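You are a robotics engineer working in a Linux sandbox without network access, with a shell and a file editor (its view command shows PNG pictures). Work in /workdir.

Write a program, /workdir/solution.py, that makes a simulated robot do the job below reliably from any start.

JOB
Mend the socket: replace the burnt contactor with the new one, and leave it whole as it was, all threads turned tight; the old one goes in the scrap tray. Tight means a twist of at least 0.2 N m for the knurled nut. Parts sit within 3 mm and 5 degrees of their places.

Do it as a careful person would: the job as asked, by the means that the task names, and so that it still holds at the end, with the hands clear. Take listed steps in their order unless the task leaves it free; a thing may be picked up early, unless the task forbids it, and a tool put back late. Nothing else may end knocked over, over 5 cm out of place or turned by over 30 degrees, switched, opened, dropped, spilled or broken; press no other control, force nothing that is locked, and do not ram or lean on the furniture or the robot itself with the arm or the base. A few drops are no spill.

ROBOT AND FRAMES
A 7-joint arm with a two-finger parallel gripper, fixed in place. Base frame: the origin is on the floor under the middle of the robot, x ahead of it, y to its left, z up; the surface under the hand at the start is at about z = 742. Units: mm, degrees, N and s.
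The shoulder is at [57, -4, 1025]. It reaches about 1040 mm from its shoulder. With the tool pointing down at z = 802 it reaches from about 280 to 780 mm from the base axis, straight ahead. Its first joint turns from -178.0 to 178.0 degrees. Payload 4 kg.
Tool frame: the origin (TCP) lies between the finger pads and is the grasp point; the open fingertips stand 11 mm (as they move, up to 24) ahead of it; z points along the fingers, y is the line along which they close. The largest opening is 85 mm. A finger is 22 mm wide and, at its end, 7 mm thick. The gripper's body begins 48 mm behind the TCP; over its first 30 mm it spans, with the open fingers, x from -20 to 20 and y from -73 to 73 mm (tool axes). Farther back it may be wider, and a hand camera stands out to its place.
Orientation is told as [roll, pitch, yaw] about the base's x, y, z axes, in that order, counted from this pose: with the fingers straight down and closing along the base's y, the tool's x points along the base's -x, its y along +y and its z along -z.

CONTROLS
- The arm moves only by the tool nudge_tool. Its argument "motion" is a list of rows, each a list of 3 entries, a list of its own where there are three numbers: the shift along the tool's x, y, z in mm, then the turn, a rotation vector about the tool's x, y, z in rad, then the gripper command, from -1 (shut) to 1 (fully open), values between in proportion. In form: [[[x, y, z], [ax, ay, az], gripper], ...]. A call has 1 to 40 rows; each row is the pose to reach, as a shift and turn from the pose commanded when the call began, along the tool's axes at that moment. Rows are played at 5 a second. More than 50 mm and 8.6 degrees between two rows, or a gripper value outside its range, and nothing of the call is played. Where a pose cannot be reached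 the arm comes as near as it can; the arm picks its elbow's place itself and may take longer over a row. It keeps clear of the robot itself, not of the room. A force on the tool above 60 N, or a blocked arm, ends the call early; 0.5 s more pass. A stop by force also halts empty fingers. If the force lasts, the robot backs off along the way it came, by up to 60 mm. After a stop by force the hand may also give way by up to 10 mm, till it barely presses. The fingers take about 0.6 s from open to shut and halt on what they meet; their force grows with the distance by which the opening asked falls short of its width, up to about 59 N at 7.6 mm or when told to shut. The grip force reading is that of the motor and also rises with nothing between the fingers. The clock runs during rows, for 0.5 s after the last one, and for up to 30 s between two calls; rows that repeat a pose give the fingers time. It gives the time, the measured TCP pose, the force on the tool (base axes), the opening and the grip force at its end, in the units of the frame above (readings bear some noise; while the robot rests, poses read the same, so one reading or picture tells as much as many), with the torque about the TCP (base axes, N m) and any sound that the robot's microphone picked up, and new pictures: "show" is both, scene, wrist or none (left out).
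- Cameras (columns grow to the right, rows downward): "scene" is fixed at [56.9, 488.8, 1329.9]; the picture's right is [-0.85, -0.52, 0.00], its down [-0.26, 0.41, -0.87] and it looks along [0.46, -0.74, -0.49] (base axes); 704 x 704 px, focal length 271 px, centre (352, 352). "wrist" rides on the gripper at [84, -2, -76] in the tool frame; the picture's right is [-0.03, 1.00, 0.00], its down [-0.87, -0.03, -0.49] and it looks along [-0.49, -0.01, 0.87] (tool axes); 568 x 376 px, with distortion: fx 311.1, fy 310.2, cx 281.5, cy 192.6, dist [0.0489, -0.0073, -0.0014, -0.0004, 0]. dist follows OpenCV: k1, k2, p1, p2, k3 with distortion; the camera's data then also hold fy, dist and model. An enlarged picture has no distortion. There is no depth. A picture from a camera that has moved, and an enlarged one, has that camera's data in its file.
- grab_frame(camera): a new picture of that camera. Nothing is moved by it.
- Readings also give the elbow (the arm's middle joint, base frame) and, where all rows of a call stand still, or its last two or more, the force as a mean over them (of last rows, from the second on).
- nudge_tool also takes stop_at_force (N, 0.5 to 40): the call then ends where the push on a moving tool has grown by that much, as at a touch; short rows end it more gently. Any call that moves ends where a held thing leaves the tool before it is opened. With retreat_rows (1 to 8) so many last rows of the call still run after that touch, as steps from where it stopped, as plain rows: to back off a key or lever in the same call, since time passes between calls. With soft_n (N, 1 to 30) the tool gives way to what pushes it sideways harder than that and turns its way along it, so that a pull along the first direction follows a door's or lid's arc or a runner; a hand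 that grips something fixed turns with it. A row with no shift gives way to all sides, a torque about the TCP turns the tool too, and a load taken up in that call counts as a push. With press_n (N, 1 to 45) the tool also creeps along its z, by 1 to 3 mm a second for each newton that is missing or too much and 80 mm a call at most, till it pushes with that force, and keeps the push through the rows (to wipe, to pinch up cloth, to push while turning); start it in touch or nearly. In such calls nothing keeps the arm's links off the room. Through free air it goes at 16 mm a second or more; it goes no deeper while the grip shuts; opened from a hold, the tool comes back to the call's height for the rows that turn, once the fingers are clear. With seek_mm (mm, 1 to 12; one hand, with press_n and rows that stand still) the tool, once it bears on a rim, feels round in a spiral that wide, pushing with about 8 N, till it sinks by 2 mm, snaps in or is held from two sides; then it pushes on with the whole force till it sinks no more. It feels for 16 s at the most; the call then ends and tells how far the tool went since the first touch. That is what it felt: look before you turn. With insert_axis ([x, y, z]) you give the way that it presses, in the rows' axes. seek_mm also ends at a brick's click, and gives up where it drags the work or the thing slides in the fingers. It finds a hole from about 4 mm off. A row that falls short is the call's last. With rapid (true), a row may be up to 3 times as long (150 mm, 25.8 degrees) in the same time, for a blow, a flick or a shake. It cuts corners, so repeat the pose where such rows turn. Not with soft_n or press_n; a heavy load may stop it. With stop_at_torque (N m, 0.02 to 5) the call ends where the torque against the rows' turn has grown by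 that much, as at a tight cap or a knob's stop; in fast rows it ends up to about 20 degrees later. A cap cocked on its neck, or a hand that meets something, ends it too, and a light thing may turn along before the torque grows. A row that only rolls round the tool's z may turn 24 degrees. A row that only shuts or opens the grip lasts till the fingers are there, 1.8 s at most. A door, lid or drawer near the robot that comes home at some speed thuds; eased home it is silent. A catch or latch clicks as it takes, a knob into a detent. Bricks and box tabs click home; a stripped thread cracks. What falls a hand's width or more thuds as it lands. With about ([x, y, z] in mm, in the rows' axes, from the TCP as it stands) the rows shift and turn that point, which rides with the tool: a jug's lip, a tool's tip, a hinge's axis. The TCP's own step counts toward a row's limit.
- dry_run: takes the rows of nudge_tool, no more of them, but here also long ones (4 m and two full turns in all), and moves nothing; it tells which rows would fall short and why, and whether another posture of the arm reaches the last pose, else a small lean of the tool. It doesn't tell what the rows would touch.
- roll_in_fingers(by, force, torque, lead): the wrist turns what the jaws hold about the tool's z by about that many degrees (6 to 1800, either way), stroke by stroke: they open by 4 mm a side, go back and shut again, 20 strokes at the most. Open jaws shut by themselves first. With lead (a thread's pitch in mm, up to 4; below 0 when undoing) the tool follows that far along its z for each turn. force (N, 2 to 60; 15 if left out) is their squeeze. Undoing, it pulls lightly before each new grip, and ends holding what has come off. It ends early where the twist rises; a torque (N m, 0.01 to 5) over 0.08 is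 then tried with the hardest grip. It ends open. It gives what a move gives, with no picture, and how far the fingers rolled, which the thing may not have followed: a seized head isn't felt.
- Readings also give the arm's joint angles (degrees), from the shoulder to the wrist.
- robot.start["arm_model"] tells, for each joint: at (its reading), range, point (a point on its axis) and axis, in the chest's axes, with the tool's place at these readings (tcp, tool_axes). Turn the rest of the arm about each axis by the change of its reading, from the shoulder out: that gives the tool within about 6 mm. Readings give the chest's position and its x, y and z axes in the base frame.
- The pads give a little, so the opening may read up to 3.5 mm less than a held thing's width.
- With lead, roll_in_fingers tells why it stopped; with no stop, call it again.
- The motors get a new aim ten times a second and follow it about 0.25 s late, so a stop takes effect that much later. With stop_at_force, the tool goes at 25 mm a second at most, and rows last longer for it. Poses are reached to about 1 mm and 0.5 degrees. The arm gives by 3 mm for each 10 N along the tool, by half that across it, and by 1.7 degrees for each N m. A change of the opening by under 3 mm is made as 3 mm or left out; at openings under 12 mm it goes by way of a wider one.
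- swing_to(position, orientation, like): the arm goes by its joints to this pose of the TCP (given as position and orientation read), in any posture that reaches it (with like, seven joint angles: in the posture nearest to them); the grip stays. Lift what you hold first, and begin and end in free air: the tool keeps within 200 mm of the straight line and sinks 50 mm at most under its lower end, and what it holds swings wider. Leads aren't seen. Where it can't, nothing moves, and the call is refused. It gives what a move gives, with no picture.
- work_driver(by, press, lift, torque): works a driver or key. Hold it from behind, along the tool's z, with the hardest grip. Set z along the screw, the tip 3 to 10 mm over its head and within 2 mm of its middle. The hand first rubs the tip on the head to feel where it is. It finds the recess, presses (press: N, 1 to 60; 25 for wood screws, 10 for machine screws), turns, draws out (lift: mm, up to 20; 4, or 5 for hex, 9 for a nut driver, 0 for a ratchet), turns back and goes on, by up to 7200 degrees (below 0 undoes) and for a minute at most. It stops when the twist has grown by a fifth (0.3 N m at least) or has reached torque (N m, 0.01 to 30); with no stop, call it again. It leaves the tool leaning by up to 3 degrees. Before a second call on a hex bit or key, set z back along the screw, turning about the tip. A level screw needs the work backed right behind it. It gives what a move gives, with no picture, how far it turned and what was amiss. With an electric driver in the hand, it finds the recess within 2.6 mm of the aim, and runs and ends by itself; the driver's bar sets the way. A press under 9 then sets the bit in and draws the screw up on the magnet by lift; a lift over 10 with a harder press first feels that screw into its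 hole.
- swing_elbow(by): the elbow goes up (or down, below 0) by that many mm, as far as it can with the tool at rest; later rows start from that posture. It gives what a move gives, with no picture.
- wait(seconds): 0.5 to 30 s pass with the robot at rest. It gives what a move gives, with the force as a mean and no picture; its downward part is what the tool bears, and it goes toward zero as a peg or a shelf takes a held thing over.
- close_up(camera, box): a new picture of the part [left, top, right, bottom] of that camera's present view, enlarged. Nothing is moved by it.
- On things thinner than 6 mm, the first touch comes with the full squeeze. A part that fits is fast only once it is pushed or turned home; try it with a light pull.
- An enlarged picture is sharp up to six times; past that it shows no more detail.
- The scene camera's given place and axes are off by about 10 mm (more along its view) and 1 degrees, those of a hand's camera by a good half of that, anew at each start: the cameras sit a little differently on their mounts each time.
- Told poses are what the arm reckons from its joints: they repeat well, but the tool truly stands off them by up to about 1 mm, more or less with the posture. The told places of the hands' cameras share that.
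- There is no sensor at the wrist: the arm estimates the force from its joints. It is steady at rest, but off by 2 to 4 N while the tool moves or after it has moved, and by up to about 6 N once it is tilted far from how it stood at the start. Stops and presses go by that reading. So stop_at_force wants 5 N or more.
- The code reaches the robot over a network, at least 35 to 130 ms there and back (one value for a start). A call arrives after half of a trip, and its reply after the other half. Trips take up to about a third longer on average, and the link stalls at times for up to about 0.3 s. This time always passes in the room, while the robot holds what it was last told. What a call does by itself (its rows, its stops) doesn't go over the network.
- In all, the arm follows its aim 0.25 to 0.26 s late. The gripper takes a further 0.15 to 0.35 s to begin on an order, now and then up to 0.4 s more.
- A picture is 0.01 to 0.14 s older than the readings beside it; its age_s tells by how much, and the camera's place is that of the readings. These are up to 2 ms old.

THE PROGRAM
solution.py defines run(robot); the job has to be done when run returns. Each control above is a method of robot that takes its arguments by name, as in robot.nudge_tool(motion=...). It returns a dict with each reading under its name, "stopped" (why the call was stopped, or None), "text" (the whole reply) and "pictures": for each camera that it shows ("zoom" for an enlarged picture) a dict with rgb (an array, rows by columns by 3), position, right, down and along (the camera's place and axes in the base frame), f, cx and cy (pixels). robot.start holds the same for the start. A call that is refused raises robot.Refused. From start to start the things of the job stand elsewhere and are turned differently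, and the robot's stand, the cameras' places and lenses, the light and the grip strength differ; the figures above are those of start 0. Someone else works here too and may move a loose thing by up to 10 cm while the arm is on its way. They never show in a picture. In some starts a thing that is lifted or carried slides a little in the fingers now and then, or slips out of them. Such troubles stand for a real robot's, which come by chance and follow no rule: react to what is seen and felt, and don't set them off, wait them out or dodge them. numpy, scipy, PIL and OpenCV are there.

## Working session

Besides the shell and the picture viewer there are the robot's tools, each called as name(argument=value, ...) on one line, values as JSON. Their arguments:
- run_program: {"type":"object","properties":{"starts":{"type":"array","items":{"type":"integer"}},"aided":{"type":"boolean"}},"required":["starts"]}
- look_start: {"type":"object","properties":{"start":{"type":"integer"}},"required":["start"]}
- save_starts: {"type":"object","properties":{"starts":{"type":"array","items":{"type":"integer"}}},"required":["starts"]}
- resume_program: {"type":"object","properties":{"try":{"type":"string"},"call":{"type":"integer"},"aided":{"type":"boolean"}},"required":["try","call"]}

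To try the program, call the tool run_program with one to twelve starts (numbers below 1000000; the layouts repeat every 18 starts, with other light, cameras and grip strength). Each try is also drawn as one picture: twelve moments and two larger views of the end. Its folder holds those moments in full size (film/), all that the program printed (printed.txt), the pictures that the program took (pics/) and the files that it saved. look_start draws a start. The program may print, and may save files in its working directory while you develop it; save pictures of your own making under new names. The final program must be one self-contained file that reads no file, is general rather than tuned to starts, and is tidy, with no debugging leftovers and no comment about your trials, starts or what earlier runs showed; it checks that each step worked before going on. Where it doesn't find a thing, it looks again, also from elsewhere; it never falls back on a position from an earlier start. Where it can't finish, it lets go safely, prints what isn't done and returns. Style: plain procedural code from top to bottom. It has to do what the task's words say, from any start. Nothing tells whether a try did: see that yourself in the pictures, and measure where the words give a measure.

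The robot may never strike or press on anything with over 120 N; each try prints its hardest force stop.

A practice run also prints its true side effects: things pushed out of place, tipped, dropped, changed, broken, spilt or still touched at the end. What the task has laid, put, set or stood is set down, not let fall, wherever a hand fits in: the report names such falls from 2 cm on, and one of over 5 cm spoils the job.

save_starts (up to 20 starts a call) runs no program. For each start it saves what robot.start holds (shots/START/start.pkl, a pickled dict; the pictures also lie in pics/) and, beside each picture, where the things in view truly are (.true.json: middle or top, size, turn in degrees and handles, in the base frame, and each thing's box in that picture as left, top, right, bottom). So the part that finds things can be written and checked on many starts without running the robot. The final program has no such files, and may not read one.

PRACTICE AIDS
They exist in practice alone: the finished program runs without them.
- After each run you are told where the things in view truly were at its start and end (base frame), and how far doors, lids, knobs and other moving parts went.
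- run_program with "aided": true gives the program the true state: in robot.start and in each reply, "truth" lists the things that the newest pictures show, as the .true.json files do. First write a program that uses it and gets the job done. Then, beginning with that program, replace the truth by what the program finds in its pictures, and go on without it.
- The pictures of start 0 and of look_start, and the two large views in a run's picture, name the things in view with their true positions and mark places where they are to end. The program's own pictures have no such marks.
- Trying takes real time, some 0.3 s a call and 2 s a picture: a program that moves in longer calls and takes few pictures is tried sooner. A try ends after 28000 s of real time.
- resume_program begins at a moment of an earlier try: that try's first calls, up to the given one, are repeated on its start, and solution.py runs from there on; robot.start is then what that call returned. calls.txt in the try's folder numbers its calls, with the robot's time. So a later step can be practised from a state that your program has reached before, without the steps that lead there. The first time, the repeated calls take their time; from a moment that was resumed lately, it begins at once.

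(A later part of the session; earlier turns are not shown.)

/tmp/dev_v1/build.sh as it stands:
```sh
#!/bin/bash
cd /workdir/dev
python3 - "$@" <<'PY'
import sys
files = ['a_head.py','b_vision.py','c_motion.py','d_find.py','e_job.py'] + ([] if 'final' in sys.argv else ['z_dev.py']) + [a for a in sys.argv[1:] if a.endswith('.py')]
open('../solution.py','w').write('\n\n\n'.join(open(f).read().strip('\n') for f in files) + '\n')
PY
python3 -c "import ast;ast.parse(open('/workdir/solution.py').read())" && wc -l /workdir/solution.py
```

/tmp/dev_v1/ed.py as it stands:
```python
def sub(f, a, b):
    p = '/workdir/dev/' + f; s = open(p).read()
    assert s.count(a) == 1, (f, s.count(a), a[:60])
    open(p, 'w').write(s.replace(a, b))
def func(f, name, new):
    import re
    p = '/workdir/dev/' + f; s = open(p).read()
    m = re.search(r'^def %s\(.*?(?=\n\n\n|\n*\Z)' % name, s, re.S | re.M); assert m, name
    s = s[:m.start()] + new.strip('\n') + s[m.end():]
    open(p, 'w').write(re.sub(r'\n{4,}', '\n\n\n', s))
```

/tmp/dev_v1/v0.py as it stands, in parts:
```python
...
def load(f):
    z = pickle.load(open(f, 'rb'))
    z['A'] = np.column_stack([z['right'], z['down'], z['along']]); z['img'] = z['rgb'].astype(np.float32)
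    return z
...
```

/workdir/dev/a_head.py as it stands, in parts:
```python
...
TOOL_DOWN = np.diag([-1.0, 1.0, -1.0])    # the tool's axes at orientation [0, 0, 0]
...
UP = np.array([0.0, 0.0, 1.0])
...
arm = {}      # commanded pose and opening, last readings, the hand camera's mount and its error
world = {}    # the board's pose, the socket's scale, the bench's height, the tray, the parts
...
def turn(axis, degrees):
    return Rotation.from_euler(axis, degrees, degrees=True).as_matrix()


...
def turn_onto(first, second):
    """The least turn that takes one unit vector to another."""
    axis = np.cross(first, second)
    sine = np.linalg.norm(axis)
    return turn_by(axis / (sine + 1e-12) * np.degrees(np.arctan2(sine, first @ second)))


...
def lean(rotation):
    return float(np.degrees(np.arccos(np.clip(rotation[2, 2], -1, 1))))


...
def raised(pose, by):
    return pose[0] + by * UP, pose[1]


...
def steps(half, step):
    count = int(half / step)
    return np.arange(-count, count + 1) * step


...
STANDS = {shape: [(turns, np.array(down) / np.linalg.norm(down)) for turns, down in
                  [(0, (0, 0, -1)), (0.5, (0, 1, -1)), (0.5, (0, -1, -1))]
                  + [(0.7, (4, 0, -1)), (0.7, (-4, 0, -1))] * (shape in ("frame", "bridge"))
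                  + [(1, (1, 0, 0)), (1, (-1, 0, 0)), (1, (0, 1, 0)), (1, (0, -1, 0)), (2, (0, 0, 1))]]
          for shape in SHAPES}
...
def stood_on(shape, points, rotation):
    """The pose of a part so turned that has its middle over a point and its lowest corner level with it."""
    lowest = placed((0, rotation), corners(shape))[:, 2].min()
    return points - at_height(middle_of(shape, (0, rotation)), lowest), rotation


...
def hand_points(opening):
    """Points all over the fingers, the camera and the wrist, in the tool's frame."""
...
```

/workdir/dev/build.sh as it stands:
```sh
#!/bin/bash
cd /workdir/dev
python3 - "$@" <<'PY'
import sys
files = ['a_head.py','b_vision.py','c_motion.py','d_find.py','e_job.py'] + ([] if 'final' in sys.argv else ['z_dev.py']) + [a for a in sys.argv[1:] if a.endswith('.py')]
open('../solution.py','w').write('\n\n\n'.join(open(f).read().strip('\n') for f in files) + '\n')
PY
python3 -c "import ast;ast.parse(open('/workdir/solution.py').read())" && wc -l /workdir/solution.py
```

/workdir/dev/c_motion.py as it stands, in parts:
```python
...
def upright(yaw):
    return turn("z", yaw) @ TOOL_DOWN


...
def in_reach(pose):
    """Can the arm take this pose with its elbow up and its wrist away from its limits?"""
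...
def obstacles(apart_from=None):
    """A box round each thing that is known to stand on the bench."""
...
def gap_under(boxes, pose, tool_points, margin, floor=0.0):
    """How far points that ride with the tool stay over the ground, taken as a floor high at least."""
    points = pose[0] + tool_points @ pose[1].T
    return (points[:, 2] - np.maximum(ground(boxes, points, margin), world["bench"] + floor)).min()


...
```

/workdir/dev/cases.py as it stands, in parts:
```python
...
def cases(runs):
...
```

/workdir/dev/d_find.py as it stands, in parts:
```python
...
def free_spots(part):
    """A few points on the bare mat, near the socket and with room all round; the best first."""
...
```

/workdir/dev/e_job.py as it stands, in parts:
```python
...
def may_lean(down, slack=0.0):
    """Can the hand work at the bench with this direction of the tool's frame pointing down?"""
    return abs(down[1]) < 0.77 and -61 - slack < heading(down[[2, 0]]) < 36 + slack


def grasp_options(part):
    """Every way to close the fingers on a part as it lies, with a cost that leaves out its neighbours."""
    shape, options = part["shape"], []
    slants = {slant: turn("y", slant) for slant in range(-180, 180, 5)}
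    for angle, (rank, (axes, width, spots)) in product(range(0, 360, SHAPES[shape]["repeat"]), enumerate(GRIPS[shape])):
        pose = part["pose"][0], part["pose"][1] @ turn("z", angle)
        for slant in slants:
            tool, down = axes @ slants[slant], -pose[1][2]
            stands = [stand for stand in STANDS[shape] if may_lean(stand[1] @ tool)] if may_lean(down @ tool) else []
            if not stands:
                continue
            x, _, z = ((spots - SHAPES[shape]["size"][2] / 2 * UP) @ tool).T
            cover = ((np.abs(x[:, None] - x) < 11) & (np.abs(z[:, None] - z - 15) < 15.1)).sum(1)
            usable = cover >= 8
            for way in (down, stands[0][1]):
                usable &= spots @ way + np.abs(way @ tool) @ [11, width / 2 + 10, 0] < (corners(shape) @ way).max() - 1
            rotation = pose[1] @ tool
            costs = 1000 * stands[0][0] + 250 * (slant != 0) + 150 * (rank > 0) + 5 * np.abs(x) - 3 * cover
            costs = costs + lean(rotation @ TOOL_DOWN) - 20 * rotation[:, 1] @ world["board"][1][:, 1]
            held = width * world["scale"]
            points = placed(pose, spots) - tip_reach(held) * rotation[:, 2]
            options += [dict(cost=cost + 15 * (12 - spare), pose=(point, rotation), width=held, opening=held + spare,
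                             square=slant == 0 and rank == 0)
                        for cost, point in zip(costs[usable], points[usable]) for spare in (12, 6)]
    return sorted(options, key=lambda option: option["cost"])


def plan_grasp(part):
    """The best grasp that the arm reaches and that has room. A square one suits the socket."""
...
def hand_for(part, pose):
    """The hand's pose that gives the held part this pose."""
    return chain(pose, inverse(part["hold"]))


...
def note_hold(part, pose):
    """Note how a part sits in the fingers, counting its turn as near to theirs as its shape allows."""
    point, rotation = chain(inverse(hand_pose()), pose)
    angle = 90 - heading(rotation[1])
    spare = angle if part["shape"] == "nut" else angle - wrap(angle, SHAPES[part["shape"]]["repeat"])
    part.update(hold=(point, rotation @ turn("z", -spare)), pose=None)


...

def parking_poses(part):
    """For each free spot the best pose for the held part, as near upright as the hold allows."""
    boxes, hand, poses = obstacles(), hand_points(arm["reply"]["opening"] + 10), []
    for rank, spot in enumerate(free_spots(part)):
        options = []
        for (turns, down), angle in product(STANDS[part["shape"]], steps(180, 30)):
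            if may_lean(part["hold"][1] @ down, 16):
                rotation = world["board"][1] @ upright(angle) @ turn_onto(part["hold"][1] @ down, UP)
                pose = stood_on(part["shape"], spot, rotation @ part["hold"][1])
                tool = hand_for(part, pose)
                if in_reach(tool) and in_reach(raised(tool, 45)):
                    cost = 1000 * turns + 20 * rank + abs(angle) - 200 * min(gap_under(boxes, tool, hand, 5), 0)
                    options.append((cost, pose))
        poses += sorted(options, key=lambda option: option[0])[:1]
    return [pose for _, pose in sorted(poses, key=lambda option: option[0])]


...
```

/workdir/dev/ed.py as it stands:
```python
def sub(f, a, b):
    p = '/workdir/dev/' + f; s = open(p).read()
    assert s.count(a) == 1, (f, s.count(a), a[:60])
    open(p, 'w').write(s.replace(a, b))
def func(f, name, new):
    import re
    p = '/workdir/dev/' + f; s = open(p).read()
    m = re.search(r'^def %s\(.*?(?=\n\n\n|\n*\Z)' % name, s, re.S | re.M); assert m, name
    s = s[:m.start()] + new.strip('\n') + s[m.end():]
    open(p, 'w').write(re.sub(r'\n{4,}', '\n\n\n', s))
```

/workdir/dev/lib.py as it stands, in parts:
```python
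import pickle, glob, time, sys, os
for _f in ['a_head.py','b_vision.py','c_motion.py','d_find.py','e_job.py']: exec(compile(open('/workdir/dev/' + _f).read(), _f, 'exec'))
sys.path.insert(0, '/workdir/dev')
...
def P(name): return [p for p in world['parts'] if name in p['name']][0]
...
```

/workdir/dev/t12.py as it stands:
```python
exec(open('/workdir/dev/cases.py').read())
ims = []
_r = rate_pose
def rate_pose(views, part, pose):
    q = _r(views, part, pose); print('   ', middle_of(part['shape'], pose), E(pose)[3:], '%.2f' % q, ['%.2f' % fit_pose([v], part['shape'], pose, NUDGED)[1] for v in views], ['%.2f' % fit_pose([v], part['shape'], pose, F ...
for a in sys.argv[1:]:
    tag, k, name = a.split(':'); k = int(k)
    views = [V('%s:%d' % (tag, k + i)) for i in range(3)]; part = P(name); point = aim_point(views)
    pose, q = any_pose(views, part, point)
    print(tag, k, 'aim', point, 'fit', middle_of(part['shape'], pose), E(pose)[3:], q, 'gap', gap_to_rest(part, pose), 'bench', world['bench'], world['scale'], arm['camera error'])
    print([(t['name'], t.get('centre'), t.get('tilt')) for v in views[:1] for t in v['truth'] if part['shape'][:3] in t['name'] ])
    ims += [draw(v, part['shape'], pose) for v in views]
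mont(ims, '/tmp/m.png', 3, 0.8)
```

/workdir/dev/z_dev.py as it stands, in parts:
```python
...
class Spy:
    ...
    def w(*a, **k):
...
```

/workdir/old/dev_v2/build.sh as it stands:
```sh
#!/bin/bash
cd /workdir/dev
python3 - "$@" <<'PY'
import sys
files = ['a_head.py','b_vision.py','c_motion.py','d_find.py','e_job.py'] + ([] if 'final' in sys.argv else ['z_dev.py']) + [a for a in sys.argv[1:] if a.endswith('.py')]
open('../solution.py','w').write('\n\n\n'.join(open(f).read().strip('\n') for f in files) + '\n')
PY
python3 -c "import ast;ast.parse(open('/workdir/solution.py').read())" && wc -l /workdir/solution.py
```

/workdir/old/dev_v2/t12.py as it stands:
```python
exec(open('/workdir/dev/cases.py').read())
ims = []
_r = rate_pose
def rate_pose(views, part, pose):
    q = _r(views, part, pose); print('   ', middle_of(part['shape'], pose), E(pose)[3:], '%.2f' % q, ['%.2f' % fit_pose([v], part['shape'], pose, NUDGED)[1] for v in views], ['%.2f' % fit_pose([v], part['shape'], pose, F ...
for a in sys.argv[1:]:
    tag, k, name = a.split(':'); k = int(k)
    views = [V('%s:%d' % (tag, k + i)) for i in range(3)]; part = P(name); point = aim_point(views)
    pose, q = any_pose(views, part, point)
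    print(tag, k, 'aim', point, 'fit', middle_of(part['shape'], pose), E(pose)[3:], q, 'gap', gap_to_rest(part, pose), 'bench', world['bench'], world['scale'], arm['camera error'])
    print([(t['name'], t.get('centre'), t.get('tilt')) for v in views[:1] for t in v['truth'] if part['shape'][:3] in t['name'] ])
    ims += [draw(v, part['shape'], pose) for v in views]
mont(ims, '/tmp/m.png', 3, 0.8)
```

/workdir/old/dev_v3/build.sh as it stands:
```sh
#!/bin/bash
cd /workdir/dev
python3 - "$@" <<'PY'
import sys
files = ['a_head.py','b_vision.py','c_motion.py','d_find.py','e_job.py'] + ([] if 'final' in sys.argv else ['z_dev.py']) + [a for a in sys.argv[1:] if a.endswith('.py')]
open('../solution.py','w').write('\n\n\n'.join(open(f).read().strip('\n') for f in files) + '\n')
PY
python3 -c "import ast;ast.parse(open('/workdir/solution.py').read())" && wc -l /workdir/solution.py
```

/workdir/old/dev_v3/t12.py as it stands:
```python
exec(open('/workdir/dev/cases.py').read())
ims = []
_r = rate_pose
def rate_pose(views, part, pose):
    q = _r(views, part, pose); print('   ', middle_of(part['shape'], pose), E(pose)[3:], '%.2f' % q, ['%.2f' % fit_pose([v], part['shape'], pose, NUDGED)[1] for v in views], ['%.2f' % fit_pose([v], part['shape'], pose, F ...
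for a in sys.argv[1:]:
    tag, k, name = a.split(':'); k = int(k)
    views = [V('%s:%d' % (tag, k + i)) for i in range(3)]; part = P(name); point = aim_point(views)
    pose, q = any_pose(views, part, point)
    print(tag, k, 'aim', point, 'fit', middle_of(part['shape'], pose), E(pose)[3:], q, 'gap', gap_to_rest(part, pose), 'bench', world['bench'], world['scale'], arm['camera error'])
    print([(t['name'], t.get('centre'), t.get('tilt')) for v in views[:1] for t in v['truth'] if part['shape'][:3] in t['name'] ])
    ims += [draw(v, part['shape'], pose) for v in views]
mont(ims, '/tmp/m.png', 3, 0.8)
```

```bash
cd /workdir; cat /tmp/t11.txt; dev/S 25 | cut -c1-420; dev/L 25_52 330 620 'CHAOS|any_pose|plan_grasp|< take|set_down|drag|pusher block.,' | cut -c1-190 | head -40
```

```text
189 ok of 237
16_10:43 guide frame FALSE 0.99
16_12:27 left nut FALSE 0.84
16_12:31 left nut FALSE 0.87
16_15:22 right nut q 0.84 d 56.2 lean 179/0
16_15:45 pusher block FALSE 0.91
16_15:51 pusher block q 0.68 d 0.7 lean 91/90
16_15:103 right nut FALSE 0.85
16_15:110 right nut FALSE 0.86
16_16:44 new contactor q 0.98 d 2.2 lean 0/0
16_16:74 right nut q 0.36 d 71.8 lean 96/0
16_16:104 right nut q 0.88 d 2.2 lean 90/90
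16_2:22 left nut q 0.79 d 0.8 lean 89/90
16_2:71 guide frame FALSE 0.91
16_3:36 finned bridge q 0.95 d 2.1 lean 0/0
16_3:63 burnt contactor FALSE 0.92
16_3:66 burnt contactor FALSE 0.93
16_3:69 burnt contactor FALSE 0.96
16_3:72 burnt contactor FALSE 0.96
16_3:75 burnt contactor FALSE 0.96
16_3:78 burnt contactor FALSE 0.96
16_3:81 burnt contactor FALSE 0.95
16_3:84 burnt contactor FALSE 0.96
16_3:87 burnt contactor FALSE 0.96
16_3:90 burnt contactor FALSE 0.96
16_3:93 burnt contactor FALSE 0.96
16_3:96 burnt contactor FALSE 0.96
16_9:43 finned bridge FALSE 0.88
16_9:50 finned bridge FALSE 0.85
16_9:108 left nut q 0.76 d 1.4 lean 90/90
16_9:121 right nut q 0.79 d 0.9 lean 66/67
16_9:130 right nut q 0.78 d 1.5 lean 68/67
16_9:135 right nut q 0.78 d 1.4 lean 90/90
16_9:140 right nut q 0.77 d 1.1 lean 90/90
16_9:148 right nut q 0.57 d 1.1 lean 0/0
16_9:165 right nut q 0.75 d 2.0 lean 0/0
23_39:53 pusher block q 0.93 d 2.0 lean 1/0
23_40:37 guide frame q -0.85 d 53.4 lean 93/0
23_40:85 left nut q 0.32 d 7.3 lean 106/90
23_40:123 left nut q 0.65 d 1.5 lean 67/67
23_40:148 left nut q 0.44 d 1.7 lean 96/96
23_40:152 left nut q 0.27 d 7.3 lean 88/96
23_42:66 left nut q 0.63 d 1.8 lean 80/90
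23_43:45 guide frame q -1.24 d 57.9 lean 93/18
23_43:48 guide frame q 0.24 d 43.9 lean 91/18
23_43:96 finned bridge q 0.90 d 2.2 lean 0/0
23_43:101 finned bridge q 0.77 d 1.5 lean 180/180
23_44:65 pusher block FALSE 0.92
23_45:38 right nut q 0.78 d 0.8 lean 67/67
40 : S2 8°q.99 | 344:toss-guide 356:!take 358:!see_part 33°q.94 8°q.98 | 488:drop-new 495:!take 8°q.97 | 559:drop-guide S3 0°q.99 | 663:drop-finned 670:!take OK
41 : S1 0°q.83 | 179:drop-left S3 180°q.87 | 227:drop-left S3 180°q.85 280:ELBOW 90°q.79 331:ELBOW | 473:drop-right S2 1°q.84 522:!take 526:!see_part none S3 0°q.86 | 582:toss-right S3 68°q.82 640:ELBOW | 692:toss-finned S3 180°q.87 | 754:drop-finned 754:ELBOW S3 180°q.89 810:ELBOW 0°q.98 0°q.96 | 890:drop-finned 897:!take | 967:toss-guide 978:!take 981:!see_part 94°q.34 S3 11°q.98 | 1111:drop-new 1118:!take 1120:!se
45 : S1 0°q.80 | 302:toss-right S3 180°q.85 90°q.79 | 463:drop-finned 470:!take | 621:drop-new 628:!take 719:feel-pusher OK
47 : S2 0°q.98 | 401:drop-guide 404:!set_down S3 0°q.95 | 448:SLIP-guide 453:!take | 495:toss-guide S3 0°q.96 | 594:drop-guide 601:!set_down S3 0°q.98 0°q.98 | 664:SLIP-new S2 0°q.99 | 703:toss-new S3 0°q.99 | 746:SLIP-new 750:!take | 790:toss-guide S3 0°q.96 871:feel-guide 906:feel-pusher | 924:drop-finned 930:!take | 938:drop-finned 945:!take | 983:drop-left 989:!take | 1042:drop-right 1049:!take OK
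48 : S1 0°q.77 | 228:drop-left 235:!set_down S3 0°q.85 | 483:drop-pusher S3 1°q.87 | 552:toss-guide 564:!take 566:!see_part 168°q.29 S3 0°q.96 | 629:toss-guide S3 0°q.99 | 787:drop-guide S3 0°q.90 864:feel-guide 900:feel-pusher 910:!see_part 2°q.22 S1 0°q.92 | 973:drop-finned 980:!take 1021:feel-finned | 1086:drop-right S3 90°q.84 OK
49 : S3 5°q.98 5°q.98 | 467:drop-new 474:!take 5°q.98 572:feel-guide OK
50 : S3 6°q.96 | 335:toss-finned S2 180°q.89 384:!see_hold 387:ELBOW 392:!see_hold 392:ELBOW 1°q.96 6°q.96 | 595:toss-new S1 133°q.39 S1 101°q.29 S2 137°q.92 90°q.91 | 797:drop-guide 803:!take | 879:drop-finned S1 0°q.98 | 923:drop-finned 931:!take | 940:drop-finned 947:!take OK
51 : S1 0°q.99 | 180:drop-left 187:!set_down S3 0°q.83 529:!take 531:!see_part none S1 0°q.96 608:feel-guide | 628:drop-pusher S3 0°q.88 720:feel-finned OK
52 : S3 0°q.95 | 319:drop-right S3 180°q.87 375:ELBOW 90°q.89 426:ELBOW | 473:SLIP-finned 479:!take | 488:drop-finned 495:!take | 504:SLIP-finned 509:!take | 552:SLIP-pusher S3 81°q.12 90°q.80 89°q.78 91°q.83 91°q.80 91°q.83 91°q.84 91°q.80 91°q.82 | 879:drop-pusher 886:!take 91°q.82 91°q.82 963:!set_down 90°q.79 91°q.84 91°q.82 : the pusher block could not be taken. Not done: take off the pusher b
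53 : S2 0°q.81 | 195:drop-left S3 178°q.82 90°q.86 | 492:toss-pusher S3 180°q.87 91°q.80 | 609:drop-pusher 615:!take | 655:drop-guide S3 0°q.99 | 774:drop-new S2 13°q.97 | 871:drop-pusher 877:!take 904:feel-pusher | 922:drop-finned S1 0°q.95 OK
349.7 #157 < any_pose (<[515.2 146.7 764.2] T[0 0.1 168.9]>,0.87) pose=None height=7.00 cpu 6
349.7 #157 < plan_grasp cost 1234 sq False op 38 <[517.5 158.4 766.9] T[0.1 -30. -101.2]> pose=<[515.2 146.7 764.2] T[0 0.1 168.9]> height=7.00
369.1 #164 < take True hold=<[-9.2 -0.5 8.5] [0.1 29.9 0 ]>
381.8 #172 < set_down True pose=<[410.4 126.4 750.8] [-64. -90. 0.]> height=7.00
402.8 #183 < any_pose (<[410.5 125.6 750.8] [90. 2.2 -154.5]>,0.89) pose=<[410.4 126.4 750.8] [-64. -90. 0.]> height=7.00 cpu 6
402.8 #183 < plan_grasp cost 187 sq False op 38 <[399. 149. 767.7] T[1.1 -29.9 -64.9]> pose=<[410.5 125.6 750.9] [84.6 -89. -149. ]> height=7.00
420.7 #190 < take True hold=<[-15. -0.1 27.9] T[-0.5 -59.9 0 ]>
432.4 #198 < set_down True pose=<[404.6 138.2 738.1] [0. 0 -63.8]> height=7.00
432.4 #198 < plan_grasp cost -125 sq True op 38 <[404.6 138.2 776.1] T[0. 0 -93.8]> pose=<[404.6 138.2 738.1] [0. 0 -63.8]> height=7.00
438.9 #203 < plan_grasp cost -125 sq True op 38 <[405.4 137. 776.1] T[0 0 -95.]> pose=<[405.4 137. 738.1] [0 0 -65.]> height=7.00
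448.9 #209 < take True hold=<[0.5 -0.4 38.2] T[0.1 0 0 ]>
457.3 #216 < set_down True pose=<[404.6 138.2 738.1] [0 0 -94.1]> height=7.00
457.3 #216 < take_off pose=<[404.6 138.2 738.1] [0 0 -94.1]> height=7.00
463.2 #221 < plan_grasp cost -95 sq True op 55 <[617. 269.4 818.5] T[0. 0 -94.1]> pose=<[617. 269.4 794.6] [0. 0 -94.1]>
467.2 #224 < plan_grasp cost -95 sq True op 55 <[617.4 270.1 818.4] T[0. 0 -94.1]> pose=<[617.4 270.1 794.6] [0. 0 -94.1]>
479.2 #232 < take False pose=<[617.4 270.1 794.6] [0. 0 -94.1]>
479.2 #232 < plan_grasp cost -95 sq True op 55 <[617.4 270.1 818.4] T[0. 0 -94.1]> pose=<[617.4 270.1 794.6] [0. 0 -94.1]>
481.4 #235 < plan_grasp cost -95 sq True op 55 <[617.7 269.4 818.4] T[0. 0 -94.1]> pose=<[617.7 269.4 794.6] [0. 0 -94.1]>
488.3 #241 CHAOS drop finned bridge
495.3 #244 < take False pose=<[617.7 269.4 794.6] [0. 0 -94.1]>
495.3 #244 < plan_grasp cost -95 sq True op 55 <[617.7 269.4 818.4] T[0. 0 -94.1]> pose=<[617.7 269.4 794.6] [0. 0 -94.1]>
497.5 #247 < plan_grasp cost -95 sq True op 55 <[617.1 268.9 818.4] T[0 0 -94.4]> pose=<[617.1 268.9 794.5] [0 0 -94.4]>
509.4 #255 < take False pose=<[617.1 268.9 794.5] [0 0 -94.4]>
509.4 #255 < plan_grasp cost -95 sq True op 55 <[617.1 268.9 818.4] T[0 0 -94.4]> pose=<[617.1 268.9 794.5] [0 0 -94.4]>
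511.5 #258 < plan_grasp cost -95 sq True op 55 <[617.2 269.2 818.4] T[0. 0 -93.5]> pose=<[617.2 269.2 794.5] [0. 0 -93.5]>
520.3 #264 < take True hold=<[0.1 -0.4 24.1] T[0 0.1 0 ]>
533.8 #273 < set_down True pose=<[449.8 442.4 738.1] [0. 0 -94.1]>
533.8 #273 < take_off pose=<[449.8 442.4 738.1] [0. 0 -94.1]>
539.8 #278 < plan_grasp cost -95 sq True op 53 <[617. 269.4 807.6] T[0. 0 -94.1]> pose=<[617. 269.4 776.1] [0. 0 -94.1]>
543.7 #281 < plan_grasp cost -95 sq True op 53 <[616.9 270.1 807.6] T[0 0 -94.4]> pose=<[616.9 270.1 776.1] [0 0 -94.4]>
551.9 #287 < take True hold=<[0.4 -0.1 31.7] T[0. 0.1 0.1]>
560.5 #293 PIC k046_locate ('pusher block',[516,270,759],738,-73,90)
577.8 #302 < any_pose (<[556.6 296.4 755.1] [80.6 13.5 -105.1]>,0.12) pose=None cpu 2
597.1 #311 < any_pose (<[524.5 271.6 757.7] [90. 0.1 -71.9]>,0.80) pose=None cpu 3
617.3 #320 < any_pose (<[524.7 271.6 758.3] [89.2 0 -71.5]>,0.78) pose=None cpu 3
617.3 #320 < plan_grasp cost 1146 sq False op 53 <[514.8 268.3 777.3] T[0. -0.8 -161.5]> pose=<[524.7 271.6 758.3] [89.2 0 -71.5]>
```

```bash
cd /workdir; dev/L 25_52 597 800 'any_pose|plan_grasp|< take|set_down|PIC.*pusher' | sed -E 's/(any_pose.*|plan_grasp.*) pose=.*/\1/' | cut -c1-150 | head -24; python3 dev/t12.py 25_52:50:pusher 25_52:58:pusher 25_52:63:pusher 2>&1 | cut -c1-150; ls runs/025_start52 | grep -E 'k0(5|6)' | tr '\n' ' '
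```

```text
597.1 #311 < any_pose (<[524.5 271.6 757.7] [90. 0.1 -71.9]>,0.80)
617.3 #320 < any_pose (<[524.7 271.6 758.3] [89.2 0 -71.5]>,0.78)
617.3 #320 < plan_grasp cost 1146 sq False op 53 <[514.8 268.3 777.3] T[0. -0.8 -161.5]>
633.1 #327 < take True hold=<[11.2 -0.6 18.8] [-33.2 -89.8 34.5]>
637.0 #330 PIC k057_see_hold ('pusher block',[370,264,795],774,-5,91)
644.8 #335 < set_down True pose=<[370.6 272.9 758.6] [95.4 90. 0 ]>
649.9 #340 PIC k058_views_round ('pusher block',[370,266,759],738,-5,90)
662.6 #346 < any_pose (<[371.1 274. 757.7] [90.8 -0.1 -5.4]>,0.83)
662.6 #346 < plan_grasp cost 1113 sq False op 53 <[370.2 265.1 772.6] T[0.1 0.8 -95.4]>
677.1 #353 < take True hold=<[8.5 0.1 14.9] [-3.8 -89.9 3.7]>
678.0 #355 PIC k062_see_hold ('pusher block',[369,265,796],775,-4,89)
685.5 #360 < set_down True pose=<[370.3 272.9 758.6] [94. 90. 0.]>
690.6 #365 PIC k063_views_round ('pusher block',[369,265,759],738,-4,90)
703.3 #371 < any_pose (<[370.5 272.6 757.5] [90.6 0 -4.5]>,0.80)
703.3 #371 < plan_grasp cost 1113 sq False op 53 <[369.9 263.8 772.5] T[0. 0.5 -94.5]>
717.7 #378 < take True hold=<[8.5 0 15.1] [-4.2 -89.9 4. ]>
718.6 #380 PIC k067_see_hold ('pusher block',[369,266,796],775,-4,89)
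726.3 #385 < set_down True pose=<[370.3 272.9 758.6] [93.9 90. 0 ]>
731.2 #390 PIC k068_views_round ('pusher block',[369,265,759],738,-3,90)
743.9 #396 < any_pose (<[370.3 272.9 757.5] [91.1 -0.2 -3.7]>,0.83)
743.9 #396 < plan_grasp cost 1114 sq False op 53 <[369.6 263.9 772.3] T[0.2 1.1 -93.7]>
755.8 #402 PIC k071_see_hold ('pusher block',[370,265,759],738,-3,90)
758.6 #403 < take True hold=<[8.6 -0.5 14.9] [-89.8 -89.9 89.8]>
759.6 #405 PIC k072_see_hold ('pusher block',[370,265,796],775,-4,89)
    [515.73 268.72 757.8 ] [ 89.95   0.07 -71.9 ] 0.80 ['0.78', '0.82', '0.80'] ['0.77', '0.82', '0.90']
    [515.73 268.72 757.8 ] [ 89.95   0.07 -71.9 ] 0.79 ['0.78', '0.80', '0.79'] ['0.77', '0.82', '0.90']
    [515.73 268.72 757.8 ] [ 89.95   0.07 -71.91] 0.80 ['0.78', '0.81', '0.80'] ['0.77', '0.82', '0.90']
    [515.72 268.72 757.73] [ 90.01   0.08 -71.87] 0.80 ['0.77', '0.83', '0.80'] ['0.77', '0.82', '0.90']
    [515.77 268.73 758.03] [ 89.76   0.06 -71.98] 0.77 ['0.72', '0.77', '0.82'] ['0.78', '0.81', '0.90']
    [509.55 266.76 758.52] [-90.24   0.08 -72.64] 0.62 ['0.55', '0.58', '0.73'] ['0.62', '0.66', '0.75']
    [515.75 268.72 757.96] [ 17.28 -89.8    0.77] 0.76 ['0.72', '0.77', '0.80'] ['0.77', '0.82', '0.90']
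    [509.56 266.76 758.51] [-164.12  -89.78    1.46] 0.62 ['0.54', '0.59', '0.73'] ['0.62', '0.66', '0.75']
25_52 50 aim [533.09 254.46 757.95] fit [515.72 268.72 757.73] [ 90.01   0.08 -71.87] 0.8013526152960644 gap -0.8563241310561125 bench 738.11252405103
[('pusher block', [516.0, 270.0, 759.0], 90)]
    [370.18 264.82 757.6 ] [90.84 -0.13 -5.42] 0.83 ['0.90', '0.86', '0.74'] ['0.90', '0.93', '0.80']
    [370.18 264.82 757.6 ] [90.84 -0.13 -5.42] 0.83 ['0.90', '0.86', '0.74'] ['0.90', '0.93', '0.80']
    [370.18 264.82 757.6 ] [90.85 -0.13 -5.42] 0.83 ['0.90', '0.86', '0.74'] ['0.90', '0.93', '0.80']
    [370.18 264.82 757.6 ] [90.85 -0.13 -5.42] 0.83 ['0.90', '0.86', '0.74'] ['0.90', '0.93', '0.80']
    [370.18 264.82 757.6 ] [90.84 -0.13 -5.42] 0.83 ['0.90', '0.86', '0.74'] ['0.90', '0.93', '0.80']
    [369.43 258.1  759.35] [-90.62  -0.28  -6.37] 0.57 ['0.40', '0.74', '0.55'] ['0.42', '0.78', '0.64']
    [370.18 264.82 757.6 ] [-171.54  -89.15 -103.89] 0.83 ['0.90', '0.86', '0.74'] ['0.90', '0.93', '0.80']
    [369.43 258.1  759.35] [155.25 -89.32 108.39] 0.57 ['0.40', '0.74', '0.55'] ['0.42', '0.78', '0.64']
25_52 58 aim [369.9  263.45 758.24] fit [370.18 264.82 757.6 ] [90.84 -0.13 -5.42] 0.8337648833638139 gap -1.1222126381528597 bench 738.1125240510397 
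[('pusher block', [370.0, 266.0, 759.0], 90)]
    [369.83 263.42 757.44] [90.63  0.01 -4.46] 0.80 ['0.92', '0.88', '0.58'] ['0.92', '0.92', '0.72']
    [369.83 263.41 757.45] [90.61  0.03 -4.46] 0.80 ['0.93', '0.89', '0.56'] ['0.92', '0.92', '0.72']
    [369.83 263.41 757.44] [90.62  0.01 -4.47] 0.80 ['0.93', '0.88', '0.57'] ['0.92', '0.92', '0.72']
    [369.83 263.41 757.45] [90.61  0.03 -4.46] 0.80 ['0.93', '0.89', '0.56'] ['0.92', '0.92', '0.72']
    [369.83 263.41 757.45] [90.61  0.03 -4.45] 0.80 ['0.93', '0.89', '0.56'] ['0.92', '0.92', '0.72']
    [369.15 256.68 758.18] [-91.56  -0.54  -5.62] 0.47 ['0.33', '0.67', '0.42'] ['0.42', '0.74', '0.63']
    [369.83 263.41 757.45] [177.41 -89.39 -91.86] 0.80 ['0.93', '0.89', '0.56'] ['0.92', '0.92', '0.72']
    [369.15 256.68 758.18] [160.94 -88.35 103.43] 0.47 ['0.33', '0.67', '0.42'] ['0.42', '0.74', '0.63']
25_52 63 aim [369.8  263.43 757.79] fit [369.83 263.41 757.44] [90.62  0.01 -4.47] 0.7957728545963841 gap -1.206300079238872 bench 738.1125240510397 0
[('pusher block', [369.0, 265.0, 759.0], 90)]
k050_views_round.pkl k051_views_round.pkl k052_views_round.pkl k053_views_round.pkl k054_views_round.pkl k055_views_round.pkl k056_see_hold.pkl k057_see_hold.pkl k058_views_round.pkl k059_views_round.pkl k060_views_round.pkl k061_see_hold.pkl k062_see_hold.pkl k063_views_round.pkl k064_views_round.pkl k065_views_round.pkl k066_see_hold.pkl k067_see_hold.pkl k068_views_round.pkl k069_views_round.pkl 
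```

View /tmp/m.png

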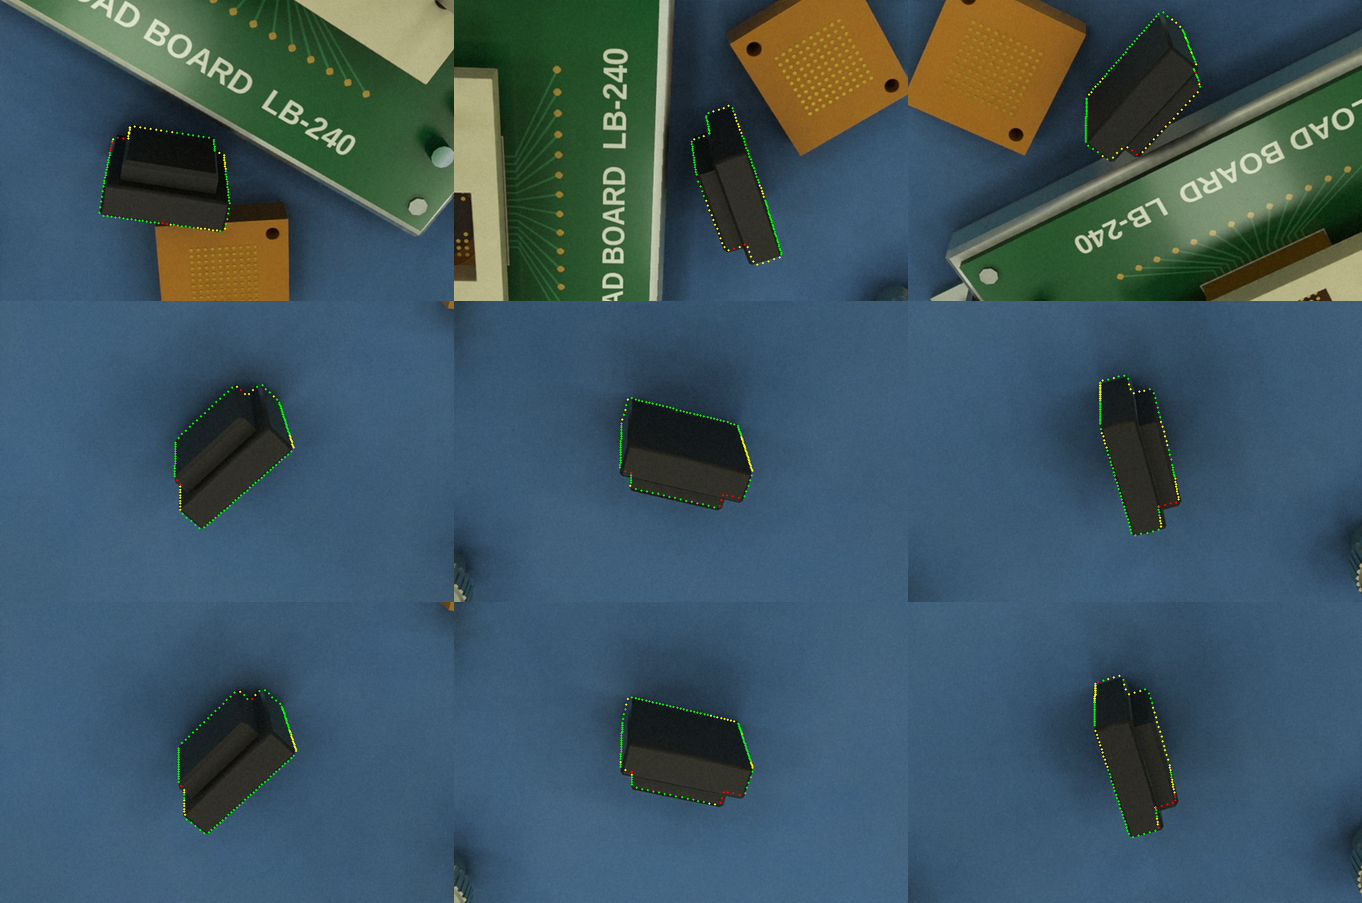

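```bash
cd /workdir/dev && cat t9.py && python3 - <<'E'
from ed import *
sub('e_job.py', '''                             square=slant == 0 and rank == 0)''', '''                             square=slant == 0 and rank == 0, turns=stands[0][0])''')
func('e_job.py', 'parking_poses', '''
def leads_on(part, pose, turns):
    """Left in this pose, does a part end upright, or can a new grasp bring it nearer to upright?"""
    if turns < 1:
        return True
    grasp = plan_grasp(dict(part, pose=pose))
    return grasp is not None and grasp["turns"] < turns


def parking_poses(part):
    """For each free spot the best pose for the held part, as near upright as the hold allows."""
    boxes, hand, poses = obstacles(), hand_points(arm["reply"]["opening"] + 10), []
    for rank, spot in enumerate(free_spots(part)):
        options = []
        for (turns, down), angle in product(STANDS[part["shape"]], steps(180, 30)):
            if may_lean(part["hold"][1] @ down, 16):
                rotation = world["board"][1] @ upright(angle) @ turn_onto(part["hold"][1] @ down, UP)
                pose = stood_on(part["shape"], spot, rotation @ part["hold"][1])
                tool = hand_for(part, pose)
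                if in_reach(tool) and in_reach(raised(tool, 45)):
                    cost = 1000 * turns + 20 * rank + abs(angle) - 200 * min(gap_under(boxes, tool, hand, 5), 0)
                    options.append((cost, pose, turns))
        for cost, pose, turns in sorted(options, key=lambda option: option[0]):
            if leads_on(part, pose, turns):
                poses.append((cost, pose))
                break
    return [pose for _, pose in sorted(poses, key=lambda option: option[0])]
''')
E
cat > t17.py <<'E'
"""planner closure test: random lying poses -> plan, park, plan ... until square"""
exec(open('/workdir/dev/cases.py').read())
rng=np.random.default_rng(int(sys.argv[1]))
for tag in sys.argv[2:]:
    r,s=tag.split('_'); f=open('/workdir/runs/%03d_start%s/states.pkl'%(int(r),s),'rb'); mat=None
    while True:
        try: n,a,w=pickle.load(f)
        except EOFError: break
        mat=w.get('mat',mat)
        if 'mat' in w and sum(p['pose'] is not None and p['pose'][0][2]<w['bench']+3 for p in w['parts'])>=5: break
    arm.update(a); world.clear(); world.update(w); world['mat']=mat
    for name in ('left','bridge','pusher','frame','new'):
        part=P(name); keep=part['pose']; out=[]; t0=time.time()
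        for i in range(8):
            part['pose']=None; spots=free_spots(part); spot=spots[rng.integers(len(spots))]
            lies=[(90,0),(180,0)]+{'left':[(67,0)],'new':[(0,90)]}.get(name,[]); lies=lies[:1] if name=='frame' else lies
            lie=lies[i%len(lies)]
            part['pose']=stood_on(part['shape'],spot,turn('xyz',[*lie,rng.uniform(0,360)])); seq=[int(lean(part['pose'][1])+.5)]
            for k in range(6):
                g=plan_grasp(part)
                if not g: seq.append('NOGRASP'); break
                if g['square']: break
                o=Rotation.from_matrix(g['pose'][1]@TOOL_DOWN).as_euler('xyz',degrees=True)
                arm['reply']=dict(position=g['pose'][0],orientation=o,opening=g['width']); note_hold(part,part['pose'])
                ps=parking_poses(part); part['hold']=None
                if not ps: seq.append('NOPARK'); break
                part['pose']=ps[0]; l=int(lean(ps[0][1])+.5); seq.append(l)
                if 10<l<80: break
            out.append('>'.join(map(str,seq)))
        part['pose']=keep
        print(tag,name,' '.join(out),'%.0fs'%(time.time()-t0),flush=True)
E
cd ..; (timeout 570 python3 dev/t17.py 1 25_52 25_40 > /tmp/a.txt 2>&1 & timeout 570 python3 dev/t17.py 2 25_45 25_48 > /tmp/b.txt 2>&1; wait); cat /tmp/a.txt /tmp/b.txt
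```

```text
exec(open('/workdir/dev/lib.py').read().split("if __name__")[0])
v = V('10_13:11'); survey = lambda *a: v; look_over_mat(None)
for p in world['parts']:
    t = time.time(); g = plan_grasp(p)
    p['pose'] = None
for name in ('left', 'bridge', 'frame', 'pusher', 'new'):
  for R in (turn('x', 180), turn('x', 90), turn('y', 90)):
    res = []
    for yaw in (0, 50, 100, 200, 270):
        p = P(name); p['pose'] = stood_on(p['shape'], placed(world['board'], [0, -170, -22]), world['board'][1] @ turn('z', yaw) @ R)
        t = time.time(); g = plan_grasp(p); res.append(g and '%4d l%2d %.1fs' % (g['cost'], lean(g['pose'][1] @ TOOL_DOWN), time.time() - t))
        if g:
            arm['reply'] = dict(opening=g['width']); p['hold'] = chain(inverse(g['pose']), p['pose']); p['pose'] = None
            hand_pose = lambda: g['pose']; note_hold(p, chain(g['pose'], p['hold']))
            q = parking_poses(p); res[-1] += '>%3d' % round(lean(q[0][1])) if q else '> - '; p['hold'] = None
    p['pose'] = None
    print(name, E((0 * UP, R))[3:], res)
25_52 left 90>90>0 180>90>0 67>0 90>0 180>90>0 67>0 90>0 180>90>0 5s
25_52 bridge 90>45 180>76 90>45 180>76 90>45 180>76 90>45 180>76 1s
25_52 pusher 90>0 180>90>0 90>0 180>90>0 90>0 180>90>0 90>0 180>90>0 3s
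25_52 frame 90>45 90>45 90>45 90>45 90>45 90>45 90>45 90>45 1s
25_52 new 90>45 180>90>45 90>0 90>45 180>90>0 90>0 90>45 180>90>0 3s
25_40 left 90>0 180>90>0 67>0 90>0 180>90>0 67>0 90>0 180>90>0 4s
25_40 bridge 90>45 180>76 90>45 180>76 90>45 180>76 90>45 180>76 1s
25_40 pusher 90>90>0 180>90>0 90>0 180>90>0 90>0 180>90>0 90>90>0 180>90>0 3s
25_40 frame 90>45 90>45 90>45 90>45 90>45 90>45 90>45 90>45 1s
25_40 new 90>45 180>90>0 90>0 90>45 180>90>0 90>90>0 90>45 180>90>0 3s
25_45 left 90>90>0 180>90>0 67>0 90>0 180>90>0 67>0 90>0 180>90>0 5s
25_45 bridge 90>45 180>76 90>45 180>76 90>45 180>76 90>45 180>76 2s
25_45 pusher 90>0 180>90>0 90>0 180>90>0 90>0 180>90>0 90>0 180>90>0 3s
25_45 frame 90>45 90>45 90>45 90>45 90>45 90>45 90>45 90>45 2s
25_45 new 90>0 180>90>0 90>0 90>45 180>90>0 90>90>0 90>0 180>90>0 3s
25_48 left 90>0 180>90>0 67>0 90>0 180>90>0 67>0 90>0 180>90>0 5s
25_48 bridge 90>45 180>76 90>45 180>76 90>45 180>76 90>45 180>76 1s
25_48 pusher 90>90>0 180>90>0 90>0 180>90>0 90>90>0 180>90>0 90>90>0 180>90>0 4s
25_48 frame 90>45 90>45 90>45 90>45 90>45 90>45 90>45 90>45 1s
25_48 new 90>0 180>90>0 90>0 90>0 180>90>0 90>0 90>45 180>90>45 3s
```

```bash
cd /workdir; grep -ho "LOWELBOW \[[^]]*\]" runs/02[35]_*/log.txt | sed -E 's/.*\[(.*)\]/\1/' | sort -t, -k3 -n | uniq | head -5; dev/build.sh chaos.py
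```

```text
442.0, -89.0, 871.0
443.0, -89.1, 873.0
439.0, -117.1, 884.1
447.0, -91.1, 886.0
450.1, -93.0, 895.9
1782 /workdir/solution.py
```

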